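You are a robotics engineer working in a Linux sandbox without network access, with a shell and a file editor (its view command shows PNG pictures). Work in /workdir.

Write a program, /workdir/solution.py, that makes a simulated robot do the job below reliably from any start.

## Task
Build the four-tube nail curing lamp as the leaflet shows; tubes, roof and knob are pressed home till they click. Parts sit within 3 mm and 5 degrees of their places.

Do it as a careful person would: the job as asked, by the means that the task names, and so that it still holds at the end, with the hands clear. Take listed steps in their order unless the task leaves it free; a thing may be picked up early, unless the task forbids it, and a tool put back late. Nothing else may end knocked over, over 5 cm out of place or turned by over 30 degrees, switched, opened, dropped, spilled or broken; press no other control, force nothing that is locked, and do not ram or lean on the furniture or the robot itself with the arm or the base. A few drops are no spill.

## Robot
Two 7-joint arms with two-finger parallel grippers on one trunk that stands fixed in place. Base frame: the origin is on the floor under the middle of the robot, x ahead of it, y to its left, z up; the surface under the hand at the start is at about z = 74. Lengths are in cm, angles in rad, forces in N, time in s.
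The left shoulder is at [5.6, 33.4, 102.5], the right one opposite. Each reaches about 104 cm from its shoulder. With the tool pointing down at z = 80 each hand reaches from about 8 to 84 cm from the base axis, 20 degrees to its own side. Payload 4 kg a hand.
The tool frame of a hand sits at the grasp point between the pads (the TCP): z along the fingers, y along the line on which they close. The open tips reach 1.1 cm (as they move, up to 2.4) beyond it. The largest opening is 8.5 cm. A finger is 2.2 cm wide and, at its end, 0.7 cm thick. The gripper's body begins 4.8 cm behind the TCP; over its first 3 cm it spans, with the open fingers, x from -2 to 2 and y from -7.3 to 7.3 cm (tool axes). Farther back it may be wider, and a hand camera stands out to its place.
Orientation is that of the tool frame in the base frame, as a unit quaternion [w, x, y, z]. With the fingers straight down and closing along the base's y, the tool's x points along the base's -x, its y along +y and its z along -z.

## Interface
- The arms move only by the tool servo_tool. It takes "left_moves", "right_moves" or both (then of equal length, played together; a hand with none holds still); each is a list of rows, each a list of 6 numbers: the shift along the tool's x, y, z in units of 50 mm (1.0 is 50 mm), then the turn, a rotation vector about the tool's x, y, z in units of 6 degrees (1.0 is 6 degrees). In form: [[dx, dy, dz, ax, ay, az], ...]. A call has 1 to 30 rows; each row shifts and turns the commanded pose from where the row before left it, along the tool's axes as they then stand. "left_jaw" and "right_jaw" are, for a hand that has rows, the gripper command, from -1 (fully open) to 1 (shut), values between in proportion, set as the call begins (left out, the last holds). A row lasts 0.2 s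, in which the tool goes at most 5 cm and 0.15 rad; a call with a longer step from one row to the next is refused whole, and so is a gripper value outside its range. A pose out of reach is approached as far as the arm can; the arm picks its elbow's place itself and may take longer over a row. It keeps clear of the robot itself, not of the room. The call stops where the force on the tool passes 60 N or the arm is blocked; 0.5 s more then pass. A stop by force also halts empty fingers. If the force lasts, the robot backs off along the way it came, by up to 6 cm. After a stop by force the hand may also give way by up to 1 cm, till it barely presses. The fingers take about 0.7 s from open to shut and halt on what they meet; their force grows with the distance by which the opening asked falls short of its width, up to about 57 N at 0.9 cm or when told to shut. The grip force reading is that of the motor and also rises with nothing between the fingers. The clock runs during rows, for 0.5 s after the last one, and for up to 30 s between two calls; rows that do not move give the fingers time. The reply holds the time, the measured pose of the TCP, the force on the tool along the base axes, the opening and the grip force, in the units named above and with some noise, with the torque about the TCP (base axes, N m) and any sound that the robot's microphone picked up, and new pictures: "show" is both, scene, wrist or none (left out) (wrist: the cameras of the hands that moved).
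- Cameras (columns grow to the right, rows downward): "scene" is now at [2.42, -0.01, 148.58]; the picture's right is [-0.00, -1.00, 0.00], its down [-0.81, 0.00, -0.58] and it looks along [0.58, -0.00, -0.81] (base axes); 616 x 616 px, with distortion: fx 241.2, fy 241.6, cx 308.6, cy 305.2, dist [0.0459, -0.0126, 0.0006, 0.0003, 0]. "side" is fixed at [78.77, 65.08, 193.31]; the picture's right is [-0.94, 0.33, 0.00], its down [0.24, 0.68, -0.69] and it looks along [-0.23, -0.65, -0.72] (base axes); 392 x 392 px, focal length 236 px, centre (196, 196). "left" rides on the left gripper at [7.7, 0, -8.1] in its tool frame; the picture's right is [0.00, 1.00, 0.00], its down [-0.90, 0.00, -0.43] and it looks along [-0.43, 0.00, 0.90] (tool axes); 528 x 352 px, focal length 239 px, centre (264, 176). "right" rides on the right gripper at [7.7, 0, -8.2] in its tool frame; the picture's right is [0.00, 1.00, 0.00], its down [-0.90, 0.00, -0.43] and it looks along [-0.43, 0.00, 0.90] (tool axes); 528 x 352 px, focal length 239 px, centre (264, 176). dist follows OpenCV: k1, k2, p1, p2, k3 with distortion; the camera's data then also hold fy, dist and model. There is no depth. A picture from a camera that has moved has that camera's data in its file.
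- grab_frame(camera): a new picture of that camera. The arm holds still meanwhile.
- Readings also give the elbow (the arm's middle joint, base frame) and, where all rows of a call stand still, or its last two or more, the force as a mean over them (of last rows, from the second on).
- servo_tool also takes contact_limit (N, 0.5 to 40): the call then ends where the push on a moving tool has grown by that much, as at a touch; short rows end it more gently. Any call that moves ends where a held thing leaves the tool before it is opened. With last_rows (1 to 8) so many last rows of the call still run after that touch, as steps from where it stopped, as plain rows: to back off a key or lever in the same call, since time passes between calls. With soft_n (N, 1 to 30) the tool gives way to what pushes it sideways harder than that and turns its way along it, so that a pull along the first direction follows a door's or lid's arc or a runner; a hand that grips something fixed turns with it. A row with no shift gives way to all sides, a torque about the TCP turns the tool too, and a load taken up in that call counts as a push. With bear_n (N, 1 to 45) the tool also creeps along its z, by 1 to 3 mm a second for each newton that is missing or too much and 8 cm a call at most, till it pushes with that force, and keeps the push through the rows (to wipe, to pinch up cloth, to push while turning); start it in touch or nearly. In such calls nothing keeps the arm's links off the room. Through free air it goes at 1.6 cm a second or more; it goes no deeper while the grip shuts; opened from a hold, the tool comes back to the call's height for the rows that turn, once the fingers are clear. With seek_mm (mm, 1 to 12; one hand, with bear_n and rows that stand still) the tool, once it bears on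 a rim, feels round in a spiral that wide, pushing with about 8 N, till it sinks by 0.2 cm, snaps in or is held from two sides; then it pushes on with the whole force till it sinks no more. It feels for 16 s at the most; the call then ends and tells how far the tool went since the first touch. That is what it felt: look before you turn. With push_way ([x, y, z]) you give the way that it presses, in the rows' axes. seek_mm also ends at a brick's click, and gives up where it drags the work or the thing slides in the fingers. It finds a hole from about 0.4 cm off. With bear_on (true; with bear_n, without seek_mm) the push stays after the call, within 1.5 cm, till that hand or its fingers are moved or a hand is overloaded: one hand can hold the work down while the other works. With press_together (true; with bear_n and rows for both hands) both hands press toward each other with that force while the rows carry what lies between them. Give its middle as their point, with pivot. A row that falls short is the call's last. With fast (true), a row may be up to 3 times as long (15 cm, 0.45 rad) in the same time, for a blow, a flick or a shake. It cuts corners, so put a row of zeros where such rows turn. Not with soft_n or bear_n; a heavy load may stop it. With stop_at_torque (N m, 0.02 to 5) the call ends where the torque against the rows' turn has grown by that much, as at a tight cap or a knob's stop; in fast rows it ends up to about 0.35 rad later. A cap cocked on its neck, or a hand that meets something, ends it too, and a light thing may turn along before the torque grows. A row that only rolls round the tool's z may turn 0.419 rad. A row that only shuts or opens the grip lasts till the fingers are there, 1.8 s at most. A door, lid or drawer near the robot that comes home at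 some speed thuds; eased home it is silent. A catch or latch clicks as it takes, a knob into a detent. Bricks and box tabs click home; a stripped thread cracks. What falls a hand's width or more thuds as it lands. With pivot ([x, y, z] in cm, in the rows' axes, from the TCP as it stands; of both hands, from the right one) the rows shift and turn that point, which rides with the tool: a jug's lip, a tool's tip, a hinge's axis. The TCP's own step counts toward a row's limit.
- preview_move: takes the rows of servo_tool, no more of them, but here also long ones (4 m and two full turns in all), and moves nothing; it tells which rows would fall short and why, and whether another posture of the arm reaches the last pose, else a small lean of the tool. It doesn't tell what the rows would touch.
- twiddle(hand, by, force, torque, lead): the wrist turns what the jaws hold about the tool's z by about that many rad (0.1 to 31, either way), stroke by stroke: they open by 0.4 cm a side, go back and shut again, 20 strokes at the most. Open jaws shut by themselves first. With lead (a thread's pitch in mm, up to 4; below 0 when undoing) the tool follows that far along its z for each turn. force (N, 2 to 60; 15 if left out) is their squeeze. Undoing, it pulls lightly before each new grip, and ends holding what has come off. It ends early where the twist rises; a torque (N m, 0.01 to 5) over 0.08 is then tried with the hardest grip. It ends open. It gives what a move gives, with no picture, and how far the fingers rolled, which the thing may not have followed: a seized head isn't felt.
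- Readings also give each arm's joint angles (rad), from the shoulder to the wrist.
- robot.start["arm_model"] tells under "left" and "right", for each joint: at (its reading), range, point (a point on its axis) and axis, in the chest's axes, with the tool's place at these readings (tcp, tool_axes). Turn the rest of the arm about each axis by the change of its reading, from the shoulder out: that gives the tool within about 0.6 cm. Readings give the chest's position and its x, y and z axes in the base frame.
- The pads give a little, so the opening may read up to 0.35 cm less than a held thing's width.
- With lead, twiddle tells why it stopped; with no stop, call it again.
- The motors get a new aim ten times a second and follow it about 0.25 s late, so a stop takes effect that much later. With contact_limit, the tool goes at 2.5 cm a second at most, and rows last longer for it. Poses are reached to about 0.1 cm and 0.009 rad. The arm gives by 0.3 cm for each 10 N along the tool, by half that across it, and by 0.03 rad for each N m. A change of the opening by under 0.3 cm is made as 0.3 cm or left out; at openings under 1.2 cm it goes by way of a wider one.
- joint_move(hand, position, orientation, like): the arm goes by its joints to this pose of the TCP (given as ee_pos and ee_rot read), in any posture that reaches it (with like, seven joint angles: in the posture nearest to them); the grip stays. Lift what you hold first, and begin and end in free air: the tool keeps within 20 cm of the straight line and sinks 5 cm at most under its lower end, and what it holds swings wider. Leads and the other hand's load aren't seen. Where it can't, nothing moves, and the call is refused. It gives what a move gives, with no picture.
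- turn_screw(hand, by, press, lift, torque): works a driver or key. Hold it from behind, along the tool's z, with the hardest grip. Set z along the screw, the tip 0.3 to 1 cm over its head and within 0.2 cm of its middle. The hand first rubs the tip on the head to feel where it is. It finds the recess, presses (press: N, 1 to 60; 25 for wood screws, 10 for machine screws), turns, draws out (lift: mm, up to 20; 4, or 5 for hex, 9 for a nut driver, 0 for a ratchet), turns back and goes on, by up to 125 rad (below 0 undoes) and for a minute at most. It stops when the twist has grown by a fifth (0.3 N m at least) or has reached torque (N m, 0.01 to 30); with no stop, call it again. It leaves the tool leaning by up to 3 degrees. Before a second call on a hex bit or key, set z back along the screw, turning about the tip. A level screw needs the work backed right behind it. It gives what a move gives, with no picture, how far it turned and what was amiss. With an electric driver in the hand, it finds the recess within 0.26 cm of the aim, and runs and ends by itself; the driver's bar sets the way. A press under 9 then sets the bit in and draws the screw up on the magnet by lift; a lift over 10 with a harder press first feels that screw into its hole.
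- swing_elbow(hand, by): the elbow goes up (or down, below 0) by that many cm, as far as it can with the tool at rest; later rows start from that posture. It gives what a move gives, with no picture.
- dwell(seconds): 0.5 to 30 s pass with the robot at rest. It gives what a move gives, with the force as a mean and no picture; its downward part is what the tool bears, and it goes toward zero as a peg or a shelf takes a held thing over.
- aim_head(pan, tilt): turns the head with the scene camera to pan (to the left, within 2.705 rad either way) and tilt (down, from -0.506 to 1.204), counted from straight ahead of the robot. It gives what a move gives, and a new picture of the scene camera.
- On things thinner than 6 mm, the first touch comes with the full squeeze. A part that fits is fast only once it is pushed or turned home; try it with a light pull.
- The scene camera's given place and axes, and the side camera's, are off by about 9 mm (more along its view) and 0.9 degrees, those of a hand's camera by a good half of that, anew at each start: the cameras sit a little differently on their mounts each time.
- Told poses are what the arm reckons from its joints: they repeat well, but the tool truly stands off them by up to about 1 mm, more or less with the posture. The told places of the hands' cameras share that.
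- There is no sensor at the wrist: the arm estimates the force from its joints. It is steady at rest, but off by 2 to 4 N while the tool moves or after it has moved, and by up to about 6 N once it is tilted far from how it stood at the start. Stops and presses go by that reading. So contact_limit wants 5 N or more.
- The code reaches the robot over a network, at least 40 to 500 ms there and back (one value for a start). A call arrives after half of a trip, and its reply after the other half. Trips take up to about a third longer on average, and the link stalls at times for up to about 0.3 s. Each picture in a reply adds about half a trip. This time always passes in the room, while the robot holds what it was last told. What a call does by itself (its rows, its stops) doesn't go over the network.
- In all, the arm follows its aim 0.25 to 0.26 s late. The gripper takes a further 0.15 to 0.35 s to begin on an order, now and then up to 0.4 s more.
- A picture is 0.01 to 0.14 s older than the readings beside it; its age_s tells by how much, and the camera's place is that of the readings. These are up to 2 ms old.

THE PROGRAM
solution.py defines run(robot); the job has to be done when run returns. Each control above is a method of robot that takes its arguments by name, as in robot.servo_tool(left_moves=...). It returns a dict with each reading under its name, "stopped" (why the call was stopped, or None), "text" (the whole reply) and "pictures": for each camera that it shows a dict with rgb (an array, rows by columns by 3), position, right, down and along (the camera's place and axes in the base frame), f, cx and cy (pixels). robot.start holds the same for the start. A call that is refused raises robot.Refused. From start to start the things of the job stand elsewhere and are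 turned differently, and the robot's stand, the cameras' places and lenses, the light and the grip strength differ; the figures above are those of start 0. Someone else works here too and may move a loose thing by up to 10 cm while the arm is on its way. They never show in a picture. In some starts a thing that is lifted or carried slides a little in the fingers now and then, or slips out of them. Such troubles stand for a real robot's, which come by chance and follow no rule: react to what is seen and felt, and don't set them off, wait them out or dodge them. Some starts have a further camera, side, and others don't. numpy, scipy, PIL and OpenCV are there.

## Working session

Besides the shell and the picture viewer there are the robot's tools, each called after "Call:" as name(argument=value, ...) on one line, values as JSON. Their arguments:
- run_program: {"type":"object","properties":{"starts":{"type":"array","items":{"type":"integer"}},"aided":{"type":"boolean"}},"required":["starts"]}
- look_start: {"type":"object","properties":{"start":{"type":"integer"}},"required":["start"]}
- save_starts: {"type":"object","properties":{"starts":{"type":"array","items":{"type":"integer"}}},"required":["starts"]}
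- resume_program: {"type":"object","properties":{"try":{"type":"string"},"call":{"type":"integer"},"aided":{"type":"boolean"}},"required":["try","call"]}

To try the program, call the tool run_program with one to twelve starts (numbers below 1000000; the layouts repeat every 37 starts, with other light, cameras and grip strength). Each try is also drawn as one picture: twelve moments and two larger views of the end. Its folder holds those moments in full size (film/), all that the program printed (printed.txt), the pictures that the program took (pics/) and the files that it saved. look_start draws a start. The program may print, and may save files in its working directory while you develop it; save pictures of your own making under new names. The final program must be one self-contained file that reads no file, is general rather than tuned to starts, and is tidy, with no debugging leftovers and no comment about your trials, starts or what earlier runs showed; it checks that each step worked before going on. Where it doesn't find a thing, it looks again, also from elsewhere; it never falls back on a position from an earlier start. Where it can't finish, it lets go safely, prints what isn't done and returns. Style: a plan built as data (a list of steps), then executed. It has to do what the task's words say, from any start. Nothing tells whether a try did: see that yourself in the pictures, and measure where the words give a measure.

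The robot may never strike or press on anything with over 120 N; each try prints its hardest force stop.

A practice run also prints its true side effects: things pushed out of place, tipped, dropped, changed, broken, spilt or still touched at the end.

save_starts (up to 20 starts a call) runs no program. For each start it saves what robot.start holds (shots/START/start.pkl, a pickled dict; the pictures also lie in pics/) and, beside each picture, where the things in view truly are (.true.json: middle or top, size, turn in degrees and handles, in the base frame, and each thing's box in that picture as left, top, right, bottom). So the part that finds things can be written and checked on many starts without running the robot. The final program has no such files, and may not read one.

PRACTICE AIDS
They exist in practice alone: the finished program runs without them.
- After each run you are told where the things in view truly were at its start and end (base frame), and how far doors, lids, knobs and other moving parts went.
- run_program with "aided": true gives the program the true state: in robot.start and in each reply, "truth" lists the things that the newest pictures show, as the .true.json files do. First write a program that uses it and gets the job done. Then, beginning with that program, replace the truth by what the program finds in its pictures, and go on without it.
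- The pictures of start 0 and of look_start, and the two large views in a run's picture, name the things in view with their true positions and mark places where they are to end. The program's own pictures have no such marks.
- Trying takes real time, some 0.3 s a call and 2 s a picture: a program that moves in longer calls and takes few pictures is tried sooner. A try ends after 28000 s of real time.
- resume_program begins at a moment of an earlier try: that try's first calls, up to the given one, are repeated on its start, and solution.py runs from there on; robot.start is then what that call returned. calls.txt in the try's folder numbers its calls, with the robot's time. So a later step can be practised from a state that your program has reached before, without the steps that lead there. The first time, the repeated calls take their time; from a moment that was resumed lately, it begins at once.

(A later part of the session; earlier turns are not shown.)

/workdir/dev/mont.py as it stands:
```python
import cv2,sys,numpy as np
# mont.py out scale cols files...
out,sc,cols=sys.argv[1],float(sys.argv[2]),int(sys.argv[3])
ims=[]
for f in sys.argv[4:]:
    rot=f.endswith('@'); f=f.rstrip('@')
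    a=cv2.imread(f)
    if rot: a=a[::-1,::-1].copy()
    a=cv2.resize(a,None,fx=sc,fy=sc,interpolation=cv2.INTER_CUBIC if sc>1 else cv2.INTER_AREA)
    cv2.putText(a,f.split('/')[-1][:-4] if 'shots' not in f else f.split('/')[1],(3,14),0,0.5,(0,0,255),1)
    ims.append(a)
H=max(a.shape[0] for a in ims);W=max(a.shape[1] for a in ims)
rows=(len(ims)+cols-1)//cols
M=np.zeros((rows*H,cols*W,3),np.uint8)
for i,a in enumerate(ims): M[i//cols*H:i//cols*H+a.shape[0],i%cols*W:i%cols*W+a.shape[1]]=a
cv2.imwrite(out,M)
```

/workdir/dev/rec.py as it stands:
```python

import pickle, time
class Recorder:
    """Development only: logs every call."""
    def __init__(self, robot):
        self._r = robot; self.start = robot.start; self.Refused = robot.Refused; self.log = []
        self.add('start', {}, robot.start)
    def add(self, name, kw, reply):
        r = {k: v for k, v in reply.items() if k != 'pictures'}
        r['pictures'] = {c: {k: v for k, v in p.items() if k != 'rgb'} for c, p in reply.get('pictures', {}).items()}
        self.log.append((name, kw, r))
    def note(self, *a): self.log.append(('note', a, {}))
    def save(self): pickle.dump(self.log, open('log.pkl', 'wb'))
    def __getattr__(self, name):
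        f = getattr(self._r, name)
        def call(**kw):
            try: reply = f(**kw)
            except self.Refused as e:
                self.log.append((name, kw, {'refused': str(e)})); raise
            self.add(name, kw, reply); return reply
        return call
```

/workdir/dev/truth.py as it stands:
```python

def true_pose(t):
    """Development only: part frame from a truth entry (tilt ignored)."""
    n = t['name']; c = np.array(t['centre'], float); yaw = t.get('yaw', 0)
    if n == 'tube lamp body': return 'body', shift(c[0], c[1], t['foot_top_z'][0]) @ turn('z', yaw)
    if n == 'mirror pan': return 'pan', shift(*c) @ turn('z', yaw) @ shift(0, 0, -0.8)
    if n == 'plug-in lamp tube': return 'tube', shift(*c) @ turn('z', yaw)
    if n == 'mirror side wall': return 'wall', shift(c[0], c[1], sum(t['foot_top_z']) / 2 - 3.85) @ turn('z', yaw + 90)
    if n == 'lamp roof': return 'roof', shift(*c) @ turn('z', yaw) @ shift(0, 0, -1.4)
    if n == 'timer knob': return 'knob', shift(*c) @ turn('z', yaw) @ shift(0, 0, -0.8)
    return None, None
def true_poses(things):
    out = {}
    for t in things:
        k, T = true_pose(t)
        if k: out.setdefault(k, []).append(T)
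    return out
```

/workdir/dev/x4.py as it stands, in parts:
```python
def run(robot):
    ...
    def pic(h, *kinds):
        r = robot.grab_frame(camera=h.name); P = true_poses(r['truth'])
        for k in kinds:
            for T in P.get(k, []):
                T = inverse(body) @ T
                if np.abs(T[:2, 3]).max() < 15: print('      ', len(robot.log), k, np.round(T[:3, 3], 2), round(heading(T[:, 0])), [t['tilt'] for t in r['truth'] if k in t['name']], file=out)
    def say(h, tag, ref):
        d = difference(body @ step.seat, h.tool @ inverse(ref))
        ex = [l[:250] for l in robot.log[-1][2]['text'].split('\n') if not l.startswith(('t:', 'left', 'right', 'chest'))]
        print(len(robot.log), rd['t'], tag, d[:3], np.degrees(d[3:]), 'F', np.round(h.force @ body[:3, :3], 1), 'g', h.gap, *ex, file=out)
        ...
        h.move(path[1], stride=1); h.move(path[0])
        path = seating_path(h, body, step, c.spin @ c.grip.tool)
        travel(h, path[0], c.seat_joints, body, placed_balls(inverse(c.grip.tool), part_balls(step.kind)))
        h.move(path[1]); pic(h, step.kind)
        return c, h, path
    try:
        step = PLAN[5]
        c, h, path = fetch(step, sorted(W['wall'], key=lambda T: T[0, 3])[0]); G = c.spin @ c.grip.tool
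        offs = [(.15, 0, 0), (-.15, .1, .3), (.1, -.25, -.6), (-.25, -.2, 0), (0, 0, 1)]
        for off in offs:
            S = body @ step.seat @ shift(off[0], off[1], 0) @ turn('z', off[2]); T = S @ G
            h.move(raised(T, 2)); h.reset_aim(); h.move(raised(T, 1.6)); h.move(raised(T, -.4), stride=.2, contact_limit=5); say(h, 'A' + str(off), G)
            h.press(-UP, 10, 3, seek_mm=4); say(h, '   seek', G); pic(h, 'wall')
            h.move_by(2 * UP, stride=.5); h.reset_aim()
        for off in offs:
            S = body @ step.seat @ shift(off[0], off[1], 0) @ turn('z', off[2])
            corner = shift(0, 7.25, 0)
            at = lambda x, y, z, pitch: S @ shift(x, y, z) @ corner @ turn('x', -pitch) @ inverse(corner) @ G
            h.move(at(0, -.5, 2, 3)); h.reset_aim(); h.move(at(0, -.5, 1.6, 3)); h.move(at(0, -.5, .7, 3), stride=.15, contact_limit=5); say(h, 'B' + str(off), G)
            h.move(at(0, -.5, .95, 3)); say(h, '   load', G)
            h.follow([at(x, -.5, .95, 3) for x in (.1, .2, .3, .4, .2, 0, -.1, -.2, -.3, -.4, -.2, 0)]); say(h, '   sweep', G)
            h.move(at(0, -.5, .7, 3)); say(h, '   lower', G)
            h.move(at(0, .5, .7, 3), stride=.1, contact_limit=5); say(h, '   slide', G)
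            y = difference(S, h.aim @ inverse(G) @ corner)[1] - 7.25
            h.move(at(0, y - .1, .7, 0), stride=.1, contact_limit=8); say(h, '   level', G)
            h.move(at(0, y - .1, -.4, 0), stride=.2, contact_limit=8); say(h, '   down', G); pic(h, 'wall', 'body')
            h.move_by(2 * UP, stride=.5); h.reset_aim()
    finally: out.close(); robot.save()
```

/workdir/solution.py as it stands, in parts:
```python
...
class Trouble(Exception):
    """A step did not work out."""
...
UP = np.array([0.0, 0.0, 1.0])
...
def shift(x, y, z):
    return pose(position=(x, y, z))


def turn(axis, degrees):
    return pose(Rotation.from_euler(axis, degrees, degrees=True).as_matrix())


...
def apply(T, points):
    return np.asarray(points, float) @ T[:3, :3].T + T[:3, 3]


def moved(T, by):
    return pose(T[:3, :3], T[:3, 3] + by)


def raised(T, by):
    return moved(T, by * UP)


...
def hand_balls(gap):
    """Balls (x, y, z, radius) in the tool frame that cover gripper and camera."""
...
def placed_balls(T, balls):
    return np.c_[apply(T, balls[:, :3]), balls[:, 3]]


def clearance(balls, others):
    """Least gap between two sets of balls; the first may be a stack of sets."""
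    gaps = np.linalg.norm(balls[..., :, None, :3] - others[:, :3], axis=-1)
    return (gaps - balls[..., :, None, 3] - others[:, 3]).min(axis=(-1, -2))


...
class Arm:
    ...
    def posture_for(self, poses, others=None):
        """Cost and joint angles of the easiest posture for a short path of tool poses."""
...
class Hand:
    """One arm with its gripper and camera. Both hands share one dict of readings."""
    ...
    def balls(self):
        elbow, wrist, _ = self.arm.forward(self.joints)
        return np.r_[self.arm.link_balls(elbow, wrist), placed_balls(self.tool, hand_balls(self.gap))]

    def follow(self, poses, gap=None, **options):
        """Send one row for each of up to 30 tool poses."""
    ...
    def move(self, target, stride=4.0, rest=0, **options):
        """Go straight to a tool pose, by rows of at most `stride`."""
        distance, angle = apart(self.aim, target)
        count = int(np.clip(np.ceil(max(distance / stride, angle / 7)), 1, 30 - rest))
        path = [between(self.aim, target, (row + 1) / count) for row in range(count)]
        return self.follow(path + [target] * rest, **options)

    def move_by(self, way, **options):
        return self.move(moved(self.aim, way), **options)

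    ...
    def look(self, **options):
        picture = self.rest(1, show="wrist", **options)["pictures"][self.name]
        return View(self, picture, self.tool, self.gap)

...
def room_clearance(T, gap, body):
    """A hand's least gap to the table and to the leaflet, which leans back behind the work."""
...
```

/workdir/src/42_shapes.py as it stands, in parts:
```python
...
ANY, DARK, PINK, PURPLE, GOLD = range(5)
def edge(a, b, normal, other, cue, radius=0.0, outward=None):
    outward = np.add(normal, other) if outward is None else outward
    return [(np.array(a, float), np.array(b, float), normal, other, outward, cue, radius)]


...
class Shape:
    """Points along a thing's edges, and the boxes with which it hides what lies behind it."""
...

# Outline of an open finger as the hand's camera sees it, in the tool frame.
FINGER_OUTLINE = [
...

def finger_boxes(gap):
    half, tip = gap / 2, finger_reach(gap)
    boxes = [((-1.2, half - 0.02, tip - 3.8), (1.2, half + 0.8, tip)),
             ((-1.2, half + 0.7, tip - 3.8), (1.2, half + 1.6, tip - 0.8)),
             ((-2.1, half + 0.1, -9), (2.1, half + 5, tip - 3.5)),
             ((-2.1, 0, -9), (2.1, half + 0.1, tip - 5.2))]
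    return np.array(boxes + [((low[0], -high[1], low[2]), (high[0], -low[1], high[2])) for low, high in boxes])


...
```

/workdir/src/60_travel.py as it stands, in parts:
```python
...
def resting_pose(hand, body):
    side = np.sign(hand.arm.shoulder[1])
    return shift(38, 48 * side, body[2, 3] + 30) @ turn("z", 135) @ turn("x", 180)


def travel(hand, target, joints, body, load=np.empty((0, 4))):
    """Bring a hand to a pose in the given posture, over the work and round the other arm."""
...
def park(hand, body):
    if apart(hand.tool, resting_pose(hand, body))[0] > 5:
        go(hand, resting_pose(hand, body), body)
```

```bash
cd /workdir && cat runs/014_start4/out.txt | sed 's/stopped in row.*got/STOP/'
```

```text
       16 wall [-11.2   -2.6    3.15] 0 [0, 0]
19 36.5 A(0.15, 0, 0) [0.17 0.1  1.23] [0.11 0.   0.23] F [-0.  -2.5 -0.9] g 0.39 STOP
20 44.0    seek [-0.01 -0.68  0.61] [-4.7  -0.92 -0.23] F [ 0.1 -2.6  1.9] g 0.39 the left tool went since the first touch: [-0.11, 0.36, -0.63] stopped in row 3 (left hand): it sank and bears again, or is held from two sides; the commanded pose is now the measured one
       21 wall [-11.3  -3.    1.7] 0 [5, 0]
25 48.5 A(-0.15, 0.1, 0.3) [-0.05 -0.09  1.36] [-0.57 -0.11  0.23] F [ 1.  -3.9  2.7] g 0.39 STOP
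26 65.8    seek [-0.   -0.15  1.33] [ 1.6  -0.34  0.8 ] F [2.  5.  6.8] g 0.39 the left tool went since the first touch: [-0.33, 0.03, -0.03]
       27 wall [-11.2  -2.8   1.1] 0 [1, 0]
31 70.3 A(0.1, -0.25, -0.6) [ 0.19 -0.45  1.31] [-0.34  0.   -0.  ] F [ 0.7 -2.8  0.6] g 0.39 STOP
32 87.6    seek [-0.29 -0.13  1.25] [-0.11 -0.57 -0.8 ] F [-0.5 -9.9 10.2] g 0.43 the left tool went since the first touch: [0.31, 0.54, -0.02]
       33 wall [-11.4   -2.6    1.15] 0 [2, 0]
37 92.1 A(-0.25, -0.2, 0) [-0.21  0.01  1.32] [ 0.8   0.23 -0.57] F [ 1.1 -1.5  0. ] g 0.39 STOP
38 109.3    seek [-0.07 -0.34  1.16] [-0.11 -0.34  0.8 ] F [1.4 1.7 8.9] g 0.39 the left tool went since the first touch: [-0.3, -0.05, -0.11]
       39 wall [-11.3  -2.8   1.1] 0 [0, 0]
43 113.8 A(0, 0, 1) [ 0.07 -0.01  2.16] [0.46 0.   0.57] F [-0.7 -2.   1.5] g 0.39 STOP
44 130.6    seek [-0.04 -0.4   1.15] [-0.34 -2.52 -0.23] F [-0.6 -1.8  1.7] g 0.39 the left tool went since the first touch: [-0.28, 0.46, -1.05] stopped in row 3 (left hand): it sank and bears again, or is held from two sides; the commanded pose is now the measured one
       45 wall [-11.4  -2.9   1.1] 0 [2, 0]
49 135.5 B(0.15, 0, 0) [ 0.27 -0.36  2.35] [-2.18 -0.11 -0.11] F [ 0.5 -2.   2.3] g 0.39 STOP
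50 136.4    load [ 0.26 -0.31  2.3 ] [-1.95  0.11 -0.11] F [-0.1 -3.2 11. ] g 0.39
51 139.4    sweep [ 0.24 -0.33  2.32] [-2.52  0.11 -0.11] F [ 0.2 -4.  12.2] g 0.39
52 140.2    lower [ 0.29 -0.35  2.32] [-2.64  0.11 -0.11] F [-0.2 -3.8 15.3] g 0.39
53 142.2    slide [ 0.34 -0.14  2.3 ] [-2.75  0.   -0.11] F [ 0.5 -4.   2.2] g 0.39 STOP
54 144.1    level [ 0.43 -0.13  2.39] [-1.72 -0.23 -0.34] F [ 0.1 -2.9  3.8] g 0.39 STOP
55 145.6    down [0.41 0.1  2.34] [-0.34  0.   -0.34] F [ 1.4 -2.   0.9] g 0.39 STOP
       56 wall [-10.8   -2.4    2.35] 0 [1, 0]
       56 body [-0.1 -0.1  0. ] 0 [0]
60 150.9 B(-0.15, 0.1, 0.3) [-0.12 -0.34  1.23] [-2.75  0.23  0.34] F [-0.7 -3.7  2.1] g 0.39
61 151.9    load [-0.12 -0.32  1.31] [-2.98  0.11  0.46] F [ 0.1 -2.2 -1.4] g 0.39
62 154.9    sweep [-0.22 -0.32  1.43] [-2.98  0.23  0.46] F [-0.5 -1.6  0.2] g 0.39
63 155.7    lower [-0.18 -0.32  1.26] [-2.75  0.23  0.34] F [-0.7 -2.3  1.7] g 0.39
64 157.3    slide [-0.13 -0.32  1.27] [-2.86  0.23  0.34] F [-1.4 -2.9  2.2] g 0.39 STOP
65 159.4    level [-0.09 -0.31  1.16] [-0.34 -0.34  0.23] F [ 0.7 -0.8  6.2] g 0.39
66 161.0    down [-0.12 -0.18  1.09] [ 0.23 -0.11  0.23] F [ 0.6 -0.4  2.1] g 0.39 STOP
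       67 wall [-11.3   -2.7    1.15] 0 [0, 0]
       67 body [-0.1 -0.1  0. ] 0 [0]
71 166.1 B(0.1, -0.25, -0.6) [ 0.24 -0.69  2.33] [-2.75  0.   -0.57] F [ 0.6 -0.9  3. ] g 0.39 STOP
72 167.0    load [ 0.31 -0.65  2.24] [-2.41 -0.23 -0.34] F [-0.3 -3.1 12.4] g 0.39
73 170.0    sweep [ 0.16 -0.67  2.2 ] [-2.75  0.   -0.34] F [-0.4 -1.4 11.1] g 0.39
74 170.8    lower [ 0.21 -0.67  2.19] [-2.75  0.   -0.34] F [-0.8 -3.4 13.1] g 0.39
75 173.5    slide [ 0.3  -0.13  2.21] [-2.86  0.   -0.34] F [ 0.4 -1.9 -0.2] g 0.39 STOP
76 175.6    level [ 0.34 -0.2   2.36] [-1.38 -0.34 -0.46] F [ 0.7 -3.7  0.4] g 0.39 STOP
77 177.1    down [ 0.4  -0.08  2.4 ] [-0.34 -0.34 -0.69] F [ 0.7 -3.4  0.8] g 0.39 STOP
       78 wall [-10.9   -2.5    2.55] -1 [2, 0]
       78 body [-0.1 -0.1  0. ] 0 [0]
82 182.8 B(-0.25, -0.2, 0) [-0.19 -0.58  1.03] [-2.52 -0.46 -0.  ] F [2.2 0.1 1.4] g 0.39
83 183.6    load [-0.18 -0.6   1.15] [-2.64 -0.46  0.11] F [ 1.8 -0.5 -0.1] g 0.39
84 186.6    sweep [-0.23 -0.58  1.32] [-2.64 -0.23  0.11] F [ 1.7  1.6 -0.9] g 0.39
85 187.4    lower [-0.17 -0.6   1.02] [-2.64 -0.11  0.23] F [1.3 2.3 1.7] g 0.39
86 189.6    slide [-0.17 -0.45  1.05] [-3.09 -0.23  0.11] F [ 1.3 -1.3  0.7] g 0.39 STOP
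87 191.7    level [-0.15 -0.48  1.13] [-1.26 -0.23  0.11] F [-0.  -0.2  0.4] g 0.39 STOP
88 193.3    down [-0.15 -0.46  1.09] [-0.92  0.   -0.  ] F [-0.  -0.5  0.3] g 0.39 STOP
       89 wall [-11.4  -2.8   1.2] 0 [1, 0]
       89 body [-0.1 -0.1  0. ] 0 [0]
93 198.0 B(0, 0, 1) [ 0.12 -0.36  2.24] [-2.29 -0.46  1.15] F [-0.5 -2.  -0.1] g 0.39 STOP
94 198.9    load [ 0.13 -0.38  2.22] [-2.18  0.    1.15] F [-1.6 -4.5  8.8] g 0.39
95 201.9    sweep [ 0.12 -0.4   2.2 ] [-2.29 -0.11  1.15] F [-1.4 -4.6  8.4] g 0.39
96 202.7    lower [ 0.22 -0.34  2.18] [-2.29 -0.23  1.15] F [-2.3 -3.4 11.2] g 0.39
97 204.2    slide [ 0.28 -0.37  2.18] [-2.52  0.    1.15] F [-1.2 -1.8  0.8] g 0.39 STOP
98 206.4    level [ 0.26 -0.41  2.34] [-0.92 -0.23  1.03] F [-0.1 -1.3  0.2] g 0.39 STOP
99 207.9    down [ 0.25 -0.4   2.4 ] [-0.11  0.    0.8 ] F [-0.3 -1.9  1. ] g 0.39 STOP
       100 wall [-11.    -2.8    2.55] 1 [2, 0]
       100 body [-0.1 -0.1  0. ] 0 [0]
```

```bash
cd /workdir && python3 - <<'EOF'
s=open('dev/x4.py').read()
a=s.index("        offs = [(.15"); b=s.index("    finally")
s=s[:a]+'''        S = body @ step.seat
        at = lambda x, y, z, yaw=0: S @ shift(x, y, z) @ turn('z', yaw) @ G
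        def poke(x, y, yaw=0):
            h.follow([at(x, y, 1.7, yaw), at(x + .4, y, 1.9, yaw), at(x + .4, y, 1.9, yaw)] + [at(x + a, y, z, yaw) for a, z in ((.2, 1.8), (0, 1.7), (0, 1.5), (0, 1.3), (0, 1.1), (0, .9))])
            say(h, 'poke %.2f %.2f %.1f' % (x, y, yaw), G)
            h.move_by(.8 * UP, stride=.4)
        for x in np.arange(-.2, .21, .04): poke(x, 0)
        pic(h, 'wall', 'body')
        for y in (-.3, -.2, -.1, .1, .2, .3): poke(0, y)
        pic(h, 'wall', 'body')
        for yaw in (-.8, -.4, .4, .8): poke(0, 0, yaw)
        pic(h, 'wall', 'body')
        for x, yaw in ((.2, 0), (-.2, 0), (.15, .4), (-.15, -.4), (.1, -.7)):
            h.move(at(x, 0, 1.7, yaw)); h.move(at(x, 0, .7, yaw), stride=.15, contact_limit=5); say(h, 'touch %.2f %.1f' % (x, yaw), G)
            T = raised(h.aim, -.12); X = body[:3, 0]
            h.follow([T] + [moved(T, a * X) for a in (.1, .2, .3, .4, .3, .2, .1, 0, -.1, -.2, -.3, -.4, -.3, -.2, -.1, 0)]); say(h, '   sweep', G)
            h.move_by(-.3 * UP, stride=.15); say(h, '   down', G)
            h.move_by(1.2 * UP, stride=.4); pic(h, 'wall', 'body')
'''+s[b:]
open('dev/x5.py','w').write(s)
EOF
cat src/[1-6]*.py dev/truth.py dev/rec.py dev/x5.py > solution.py
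```

```text
(no output)
```

Call:
run_program(starts=[4], aided=true)

```text
start 4: the program ran to its end; ended at 157 s after 90 calls; force stops 0; side effects: ul wall0 is still touched; picture: runs/015_start4/film.png
truly, at the start (base frame, cm): tube lamp body middle [55.0, -13.0, 79.1], turned -90.0 degrees; mirror pan middle [43.8, -41.6, 76.1], turned -172.0 degrees; mirror side wall middle [66.0, 21.0, 78.6], turned -90.0 degrees; mirror side wall middle [71.0, 21.0, 78.6], turned -90.0 degrees; plug-in lamp tube middle [53.7, 27.0, 75.8], turned -90.0 degrees; plug-in lamp tube middle [53.7, 21.5, 75.8], turned -90.0 degrees; plug-in lamp tube middle [53.7, 16.0, 75.8], turned -90.0 degrees; plug-in lamp tube middle [53.7, 10.5, 75.8], turned -90.0 degrees; lamp roof middle [63.9, -42.9, 76.2], turned -85.0 degrees; timer knob middle [68.5, 7.5, 75.6], turned -90.0 degrees; lamp tube board middle [58.5, 16.5, 75.2], turned -90.0 degrees; lamp cover board middle [56.7, -43.5, 74.7], turned -85.0 degrees
truly, at the end (base frame, cm): tube lamp body middle [55.0, -13.0, 79.1], turned -90.0 degrees; mirror pan middle [43.8, -41.6, 76.1], turned -172.0 degrees; mirror side wall middle [52.4, -1.9, 80.9], turned 179.0 degrees; mirror side wall middle [71.0, 21.0, 78.6], turned -90.0 degrees; plug-in lamp tube middle [53.7, 27.0, 75.8], turned -90.0 degrees; plug-in lamp tube middle [53.7, 21.5, 75.8], turned -90.0 degrees; plug-in lamp tube middle [53.7, 16.0, 75.8], turned -90.0 degrees; plug-in lamp tube middle [53.7, 10.5, 75.8], turned -90.0 degrees; lamp roof middle [63.9, -42.9, 76.2], turned -85.0 degrees; timer knob middle [68.5, 7.5, 75.6], turned -90.0 degrees; lamp tube board middle [58.5, 16.5, 75.2], turned -90.0 degrees;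 lamp cover board middle [56.7, -43.5, 74.7], turned -85.0 degrees; tube lamp leaflet middle [87.3, -11.1, 87.3], turned -94.0 degrees; purple towel middle [58.4, -71.7, 76.2], its own corners [[58.4, -64.2, 74.3], [46.9, -73.8, 74.9], [68.4, -78.3, 74.3], [55.9, -64.5, 79.7]], 29% lying open; exhaust screen middle [59.0, 6.0, 41.7], turned -90.0 degrees
```

```bash
cd /workdir && cat runs/015_start4/out.txt | sed 's/stopped in row.*got/STOP/'
```

```text
       16 wall [-11.2  -2.6   3. ] 0 [0, 0]
17 37.3 poke -0.20 0.00 0.0 [-0.15  0.08  1.32] [0.11 0.   0.  ] F [-0.2 -2.1  5.2] g 0.39
19 40.7 poke -0.16 0.00 0.0 [-0.11  0.11  1.3 ] [0.23 0.   0.  ] F [-0.8  0.5  7.8] g 0.39
21 44.2 poke -0.12 0.00 0.0 [-0.11  0.07  1.29] [0.23 0.11 0.  ] F [-0.8 -2.5  8.2] g 0.39
23 47.6 poke -0.08 0.00 0.0 [-0.04  0.04  0.86] [0.11 0.   0.  ] F [ 1.  -0.9  1.8] g 0.39
25 51.2 poke -0.04 0.00 0.0 [-0.03  0.02  0.85] [0.11 0.   0.  ] F [-0.2 -1.3  1.6] g 0.39
27 54.7 poke 0.00 0.00 0.0 [-0.06  0.04  0.89] [0.11 0.11 0.  ] F [ 1.6 -2.2  1. ] g 0.39
29 58.2 poke 0.04 0.00 0.0 [-0.03  0.03  0.87] [0.11 0.11 0.  ] F [-0.3 -1.7  1. ] g 0.39
31 61.6 poke 0.08 0.00 0.0 [0.05 0.05 0.88] [0.11 0.11 0.  ] F [-0.2 -1.3  1.9] g 0.39
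33 65.0 poke 0.12 0.00 0.0 [0.05 0.06 0.89] [0.11 0.11 0.  ] F [-0.3 -1.6  1. ] g 0.39
35 68.5 poke 0.16 0.00 0.0 [0.19 0.14 1.31] [0.34 0.11 0.  ] F [ 0.2 -1.3  8. ] g 0.39
37 71.9 poke 0.20 0.00 0.0 [0.24 0.13 1.29] [0.46 0.11 0.  ] F [-1.2 -1.8  6.3] g 0.39
       39 wall [-11.   -2.6   2.7] 0 [0, 0]
       39 body [0. 0. 0.] 0 [0]
40 75.5 poke 0.00 -0.30 0.0 [ 0.   -0.32  1.2 ] [-0.34  0.11 -0.11] F [-0.7 -0.2  5.1] g 0.39
42 79.0 poke 0.00 -0.20 0.0 [-0.03 -0.22  1.17] [-0.46  0.11 -0.11] F [-1.3 -1.5  6.2] g 0.39
44 82.5 poke 0.00 -0.10 0.0 [-0.01 -0.08  0.85] [0.11 0.11 0.  ] F [-0.5 -2.2  0.9] g 0.39
46 85.9 poke 0.00 0.10 0.0 [-0.01  0.02  0.89] [-0.11  0.11 -0.11] F [-0.5 -1.9  1.7] g 0.39
48 89.4 poke 0.00 0.20 0.0 [0.03 0.36 1.27] [0.69 0.11 0.  ] F [-0.4 -0.8  5.2] g 0.39
50 92.8 poke 0.00 0.30 0.0 [-0.02  0.41  1.25] [0.57 0.11 0.  ] F [-0.5 -2.2  5.8] g 0.39
       52 wall [-11.2  -2.3   2.7] 0 [0, 0]
       52 body [0. 0. 0.] 0 [0]
53 96.4 poke 0.00 0.00 -0.8 [-0.03  0.02  1.22] [-0.34  0.11 -0.8 ] F [-1.3 -2.5  6.6] g 0.39
55 99.8 poke 0.00 0.00 -0.4 [0.   0.04 0.92] [ 0.11  0.11 -0.34] F [ 1.6 -1.  -0.6] g 0.39
57 103.2 poke 0.00 0.00 0.4 [ 0.   -0.    0.83] [-0.    0.11  0.46] F [ 0.8 -1.3  0.8] g 0.39
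59 106.7 poke 0.00 0.00 0.8 [0.   0.02 0.85] [-0.    0.11  0.57] F [ 0.3 -1.3 -0.2] g 0.39
       61 wall [-11.2   -2.6    2.75] 1 [0, 0]
       61 body [0. 0. 0.] 0 [0]
63 110.7 touch 0.20 0.0 [0.21 0.12 1.29] [0.46 0.11 0.11] F [ 0.2 -1.   1.8] g 0.39 STOP
64 114.7    sweep [0.05 0.01 1.11] [-0.11  0.23  0.11] F [-3.7 -1.1  0.7] g 0.39
65 115.8    down [0.11 0.06 0.91] [-0.11  0.23  0.11] F [-3.9 -1.4  1.8] g 0.39
       67 wall [-11.    -2.6    3.15] 0 [1, 0]
       67 body [0. 0. 0.] 0 [0]
69 120.0 touch -0.20 0.0 [-0.15  0.06  1.29] [0.23 0.   0.11] F [-0.  -0.9  1.1] g 0.39 STOP
70 124.1    sweep [-0.13  0.05  1.23] [ 0.23 -0.34  0.  ] F [ 1.6 -0.4  2.7] g 0.39
71 125.1    down [-0.08  0.01  0.8 ] [ 0.11 -0.34  0.11] F [2.4 0.4 1.1] g 0.39
       73 wall [-11.4   -2.6    3.05] 0 [0, 0]
       73 body [0. 0. 0.] 0 [0]
75 129.5 touch 0.15 0.4 [0.06 0.06 0.75] [0.11 0.34 0.11] F [-2.8 -2.1  2.6] g 0.39
76 133.7    sweep [0.02 0.02 0.57] [0.11 0.23 0.46] F [-1.3 -0.3  1.6] g 0.39
77 134.7    down [0.1  0.03 0.32] [0.   0.34 0.34] F [-2.5 -0.2  2.5] g 0.39
       79 wall [-11.1   -2.6    2.55] 0 [0, 0]
       79 body [0. 0. 0.] 0 [0]
81 139.1 touch -0.15 -0.4 [-0.13  0.02  1.31] [ 0.11 -0.11 -0.46] F [ 2.  -1.1  1.3] g 0.39 STOP
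82 143.1    sweep [-0.14  0.01  1.25] [-0.   -0.23 -0.34] F [ 3.1 -2.5  1.1] g 0.39
83 144.2    down [-0.09 -0.02  0.85] [ 0.11 -0.34 -0.11] F [ 3.5 -2.2  0.9] g 0.39
       85 wall [-11.3   -2.6    3.05] 0 [0, 0]
       85 body [0. 0. 0.] 0 [0]
87 148.4 touch 0.10 -0.7 [0.12 0.09 1.3 ] [ 0.23  0.   -0.46] F [-1.  -1.9  2.2] g 0.39 STOP
88 153.3    sweep [ 0.02 -0.02  1.15] [-0.23  0.46 -0.46] F [-2.2 -1.4  0.1] g 0.39
89 154.3    down [ 0.07 -0.04  0.84] [-0.11  0.46 -0.34] F [-3.  -0.1  0.5] g 0.39
       91 wall [-11.1   -2.6    3.05] -1 [1, 0]
       91 body [0. 0. 0.] 0 [0]
```

```bash
cd /workdir && python3 - <<'EOF'
s=open('src/42_shapes.py').read()
a=s.index('# Outline of an open finger'); b=s.index('def finger_boxes')
s=s[:a]+'''# Outline of a fully open finger as the hand's camera sees it, in the tool frame.
FINGER_OUTLINE = [
    [(-1.1, 4.27, -2.6), (-1.1, 4.27, 0.4)], [(-0.9, 4.27, 1.08), (0.9, 4.27, 1.08)],
    [(1.1, 4.33, 0.76), (1.1, 4.9, 0.76)], [(1.1, 4.9, 0.65), (1.1, 4.9, 0.1)],
    [(0.7, 5.59, -1.5), (0.7, 5.6, -2.5)]]


def finger_shape():
    edges, eye = [], np.array([7.7, 0, -8.1])
    for side in (1, -1):
        for a, b in np.array(FINGER_OUTLINE) * (1, side, 1):
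            edges += edge(a, b, eye - a, a - eye, DARK, outward=side * np.cross(eye - a, b - a))
    return Shape(edges, spacing=0.14)


'''+s[b:]
open('src/42_shapes.py','w').write(s)
s=open('src/60_travel.py').read()
s=s.replace('''    side = np.sign(hand.arm.shoulder[1])
    return shift(38, 48 * side,''','''    return shift(38, 48 * hand.side,''')
s+='''

def viewpoint(hand, target, facing, lean, distance):
    """The tool pose from which a point shows a little above the middle of the picture."""
    sight = apply(hand.told_mount, (0, -0.2 * distance, distance))
    return shift(*target) @ turn("z", facing) @ turn("y", lean) @ turn("x", 180) @ shift(*-sight)


def look_at(hand, target, body, facings=range(0, 360, 45), distance=30):
    """Take a picture of a point from whichever of these sides is easiest."""
    options, others = [], hand.other.balls()
    for facing, lean in itertools.product(facings, (-15, 0, 20)):
        T = viewpoint(hand, target, facing, lean, distance)
        cost, joints = hand.arm.posture_for([T], others)
        room = min(room_clearance(T, hand.gap, body), clearance(placed_balls(T, hand_balls(hand.gap)), others))
        if np.isfinite(cost) and room > 3:
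            options.append((cost + 0.15 * np.abs(joints - hand.joints).max() + (lean / 40) ** 2, T, joints))
    if not options:
        raise Trouble(f"the {hand.name} camera cannot get a view")
    travel(hand, *min(options, key=lambda option: option[0])[1:], body)
    return hand.look()
'''
open('src/60_travel.py','w').write(s)
EOF
cat > dev/x6.py <<'EOF'

def run(robot):
    robot = Recorder(robot); rd = dict(robot.start)
    L, R = Hand(robot, 'left', rd), Hand(robot, 'right', rd); L.other, R.other = R, L
    body = true_poses(robot.start['truth'])['body'][0]; rough = shift(55, 0, 74)
    try:
        for h in (R, L):
            for x, y in ((46, 32), (64, 26)):
                look_at(h, (x, y * h.side, 75), rough, [180], 42)
        for h in (L, R):
            park(h.other, body)
            for f in ((180,), (180 - 90 * h.side, 180 - 70 * h.side)):
                look_at(h, apply(body, (0, 0, 3)), body, f, 28)
    finally: robot.save()
EOF
cat src/[1-6]*.py dev/truth.py dev/rec.py dev/x6.py > solution.py
```

```text
(no output)
```

Call:
run_program(starts=[111,114], aided=true)

```text
start 111: the program ran to its end; ended at 92 s after 28 calls; force stops 0; side effects: none; picture: runs/016_start111/film.png
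truly, at the start (base frame, cm): tube lamp body middle [46.7, 0.3, 79.1], turned 93.0 degrees; mirror pan middle [47.3, -32.5, 76.2], turned -25.0 degrees; mirror side wall middle [66.4, 35.2, 78.6], turned -91.0 degrees; mirror side wall middle [71.4, 35.2, 78.6], turned -91.0 degrees; plug-in lamp tube middle [54.2, 41.3, 75.8], turned -91.0 degrees; plug-in lamp tube middle [54.1, 35.8, 75.8], turned -91.0 degrees; plug-in lamp tube middle [54.1, 30.3, 75.8], turned -91.0 degrees; plug-in lamp tube middle [54.0, 24.8, 75.8], turned -91.0 degrees; lamp roof middle [73.5, -30.6, 75.8], turned -1.0 degrees; timer knob middle [68.8, 21.7, 75.6], turned -91.0 degrees; lamp tube board middle [58.8, 30.8, 75.2], turned -91.0 degrees; lamp cover board middle [57.1, -28.2, 74.7], turned -88.0 degrees
truly, at the end (base frame, cm): tube lamp body middle [46.7, 0.3, 79.1], turned 93.0 degrees; mirror pan middle [47.3, -32.5, 76.2], turned -25.0 degrees; mirror side wall middle [66.4, 35.2, 78.6], turned -91.0 degrees; mirror side wall middle [71.4, 35.2, 78.6], turned -91.0 degrees; plug-in lamp tube middle [54.2, 41.3, 75.8], turned -91.0 degrees; plug-in lamp tube middle [54.1, 35.8, 75.8], turned -91.0 degrees; plug-in lamp tube middle [54.1, 30.3, 75.8], turned -91.0 degrees; plug-in lamp tube middle [54.0, 24.8, 75.8], turned -91.0 degrees; lamp roof middle [73.5, -30.6, 75.8], turned -1.0 degrees; timer knob middle [68.8, 21.7, 75.6], turned -91.0 degrees; lamp cover board middle [57.1, -28.2, 74.7], turned -88.0 degrees; lamp tube board middle [58.8, 30.8, 75.2], turned -91.0 degrees; tube lamp leaflet middle [89.5, 5.6, 87.3], turned -89.0 degrees

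start 114: the program ran to its end; ended at 81 s after 28 calls; force stops 0; side effects: none; picture: runs/016_start114/film.png
truly, at the start (base frame, cm): tube lamp body middle [65.0, 2.0, 79.1], turned -90.0 degrees; mirror pan middle [54.9, -27.7, 76.2], turned -82.0 degrees; mirror side wall middle [75.8, 36.0, 78.6], turned -88.0 degrees; mirror side wall middle [80.8, 36.2, 78.6], turned -88.0 degrees; plug-in lamp tube middle [63.4, 41.7, 75.8], turned -88.0 degrees; plug-in lamp tube middle [63.5, 36.2, 75.8], turned -88.0 degrees; plug-in lamp tube middle [63.7, 30.7, 75.8], turned -88.0 degrees; plug-in lamp tube middle [63.9, 25.2, 75.8], turned -88.0 degrees; lamp roof middle [73.4, -27.1, 76.2], turned 89.0 degrees; timer knob middle [78.7, 22.6, 75.6], turned -88.0 degrees; lamp tube board middle [68.4, 31.3, 75.2], turned -88.0 degrees; lamp cover board middle [68.5, -27.1, 74.7], turned -92.0 degrees
truly, at the end (base frame, cm): tube lamp body middle [65.0, 2.0, 79.1], turned -90.0 degrees; mirror pan middle [54.9, -27.7, 76.2], turned -82.0 degrees; mirror side wall middle [75.8, 36.0, 78.6], turned -88.0 degrees; mirror side wall middle [80.8, 36.2, 78.6], turned -88.0 degrees; plug-in lamp tube middle [63.4, 41.7, 75.8], turned -88.0 degrees; plug-in lamp tube middle [63.5, 36.2, 75.8], turned -88.0 degrees; plug-in lamp tube middle [63.7, 30.7, 75.8], turned -88.0 degrees; plug-in lamp tube middle [63.9, 25.2, 75.8], turned -88.0 degrees; lamp roof middle [73.4, -27.1, 76.2], turned 89.0 degrees; timer knob middle [78.7, 22.6, 75.6], turned -88.0 degrees; lamp cover board middle [68.5, -27.1, 74.7], turned -92.0 degrees; tube lamp leaflet middle [98.1, 5.8, 87.3], turned -91.0 degrees; lamp tube board middle [68.4, 31.3, 75.2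], turned -88.0 degrees
```

```bash
cd /workdir && python3 dev/mont.py pics/m.png 0.9 4 $(ls runs/016_start111/pics/*.png | sed -n 5,49p) $(ls runs/016_start114/pics/*.png | sed -n 5,49p); cat runs/016_start111/calls.txt | cut -c1-100; ls runs/016_start111/pics | head -30
```

```text
1 3.8 s joint_move
2 4.8 s servo_tool
3 5.8 s servo_tool
4 8.9 s joint_move
5 9.9 s servo_tool
6 10.9 s servo_tool
7 27.1 s joint_move
8 28.1 s servo_tool
9 29.1 s servo_tool
10 32.4 s joint_move
11 33.4 s servo_tool
12 34.4 s servo_tool
13 38.6 s joint_move
14 39.6 s servo_tool
15 42.2 s joint_move
16 43.2 s servo_tool
17 44.3 s servo_tool
18 59.0 s joint_move
19 60.0 s servo_tool
20 61.0 s servo_tool
21 66.7 s joint_move
22 67.8 s servo_tool
23 73.1 s joint_move
24 74.2 s servo_tool
25 75.2 s servo_tool
26 89.9 s joint_move
27 90.9 s servo_tool
28 91.9 s servo_tool
000_left.json
000_left.png
000_right.json
000_right.png
000_scene.json
000_scene.png
000_side.json
000_side.png
003_right.json
003_right.png
007_right.json
007_right.png
012_left.json
012_left.png
016_left.json
016_left.png
022_left.json
022_left.png
027_left.json
027_left.png
034_right.json
034_right.png
038_right.json
038_right.png
```

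View /workdir/pics/m.png

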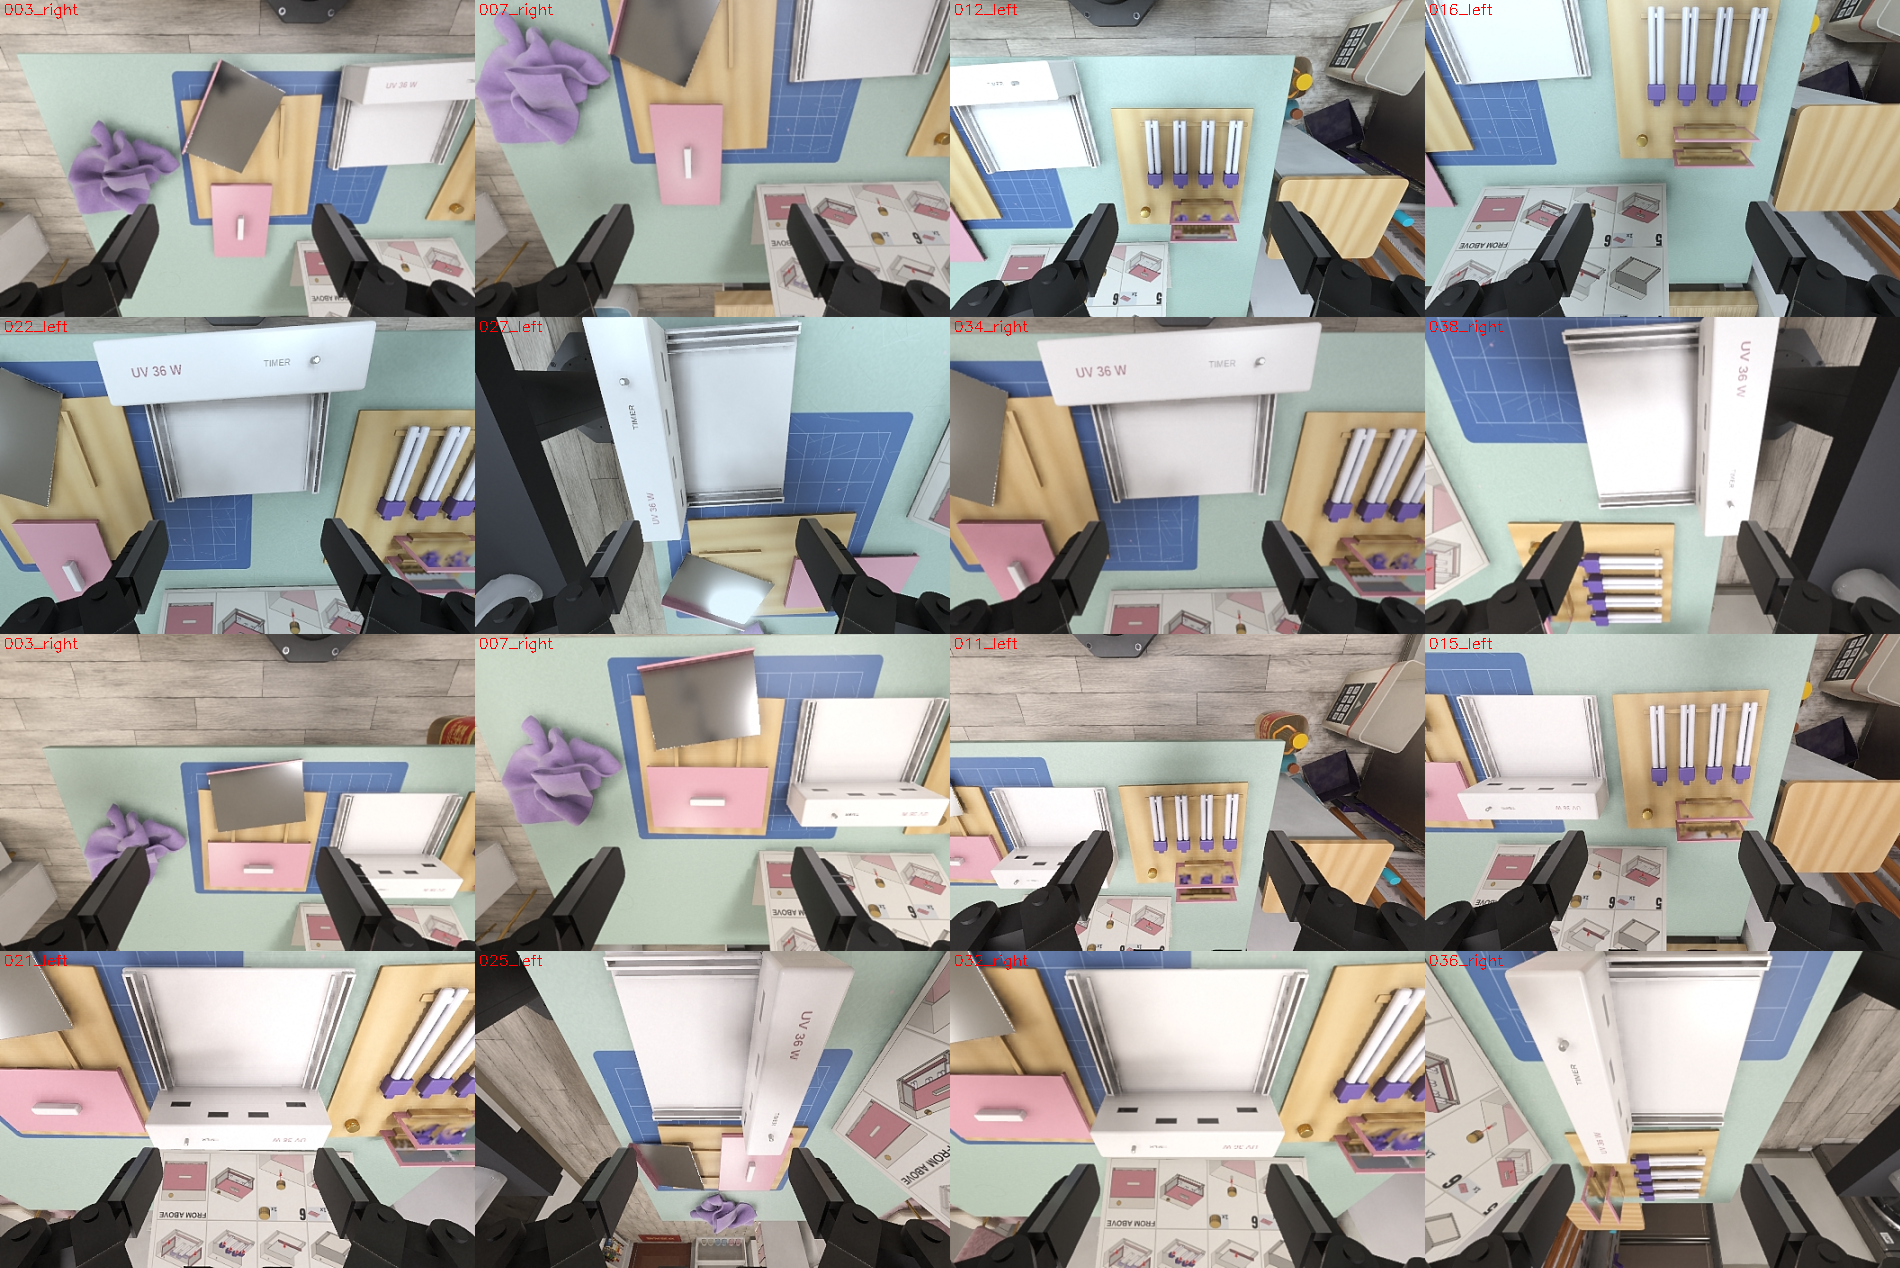

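```bash
cd /workdir && sed -i 's/(180 - 90 \* h.side, 180 - 70 \* h.side)/(105, 255)/' dev/x6.py && cat src/[1-6]*.py dev/truth.py dev/rec.py dev/x6.py > solution.py
```

```text
(no output)
```

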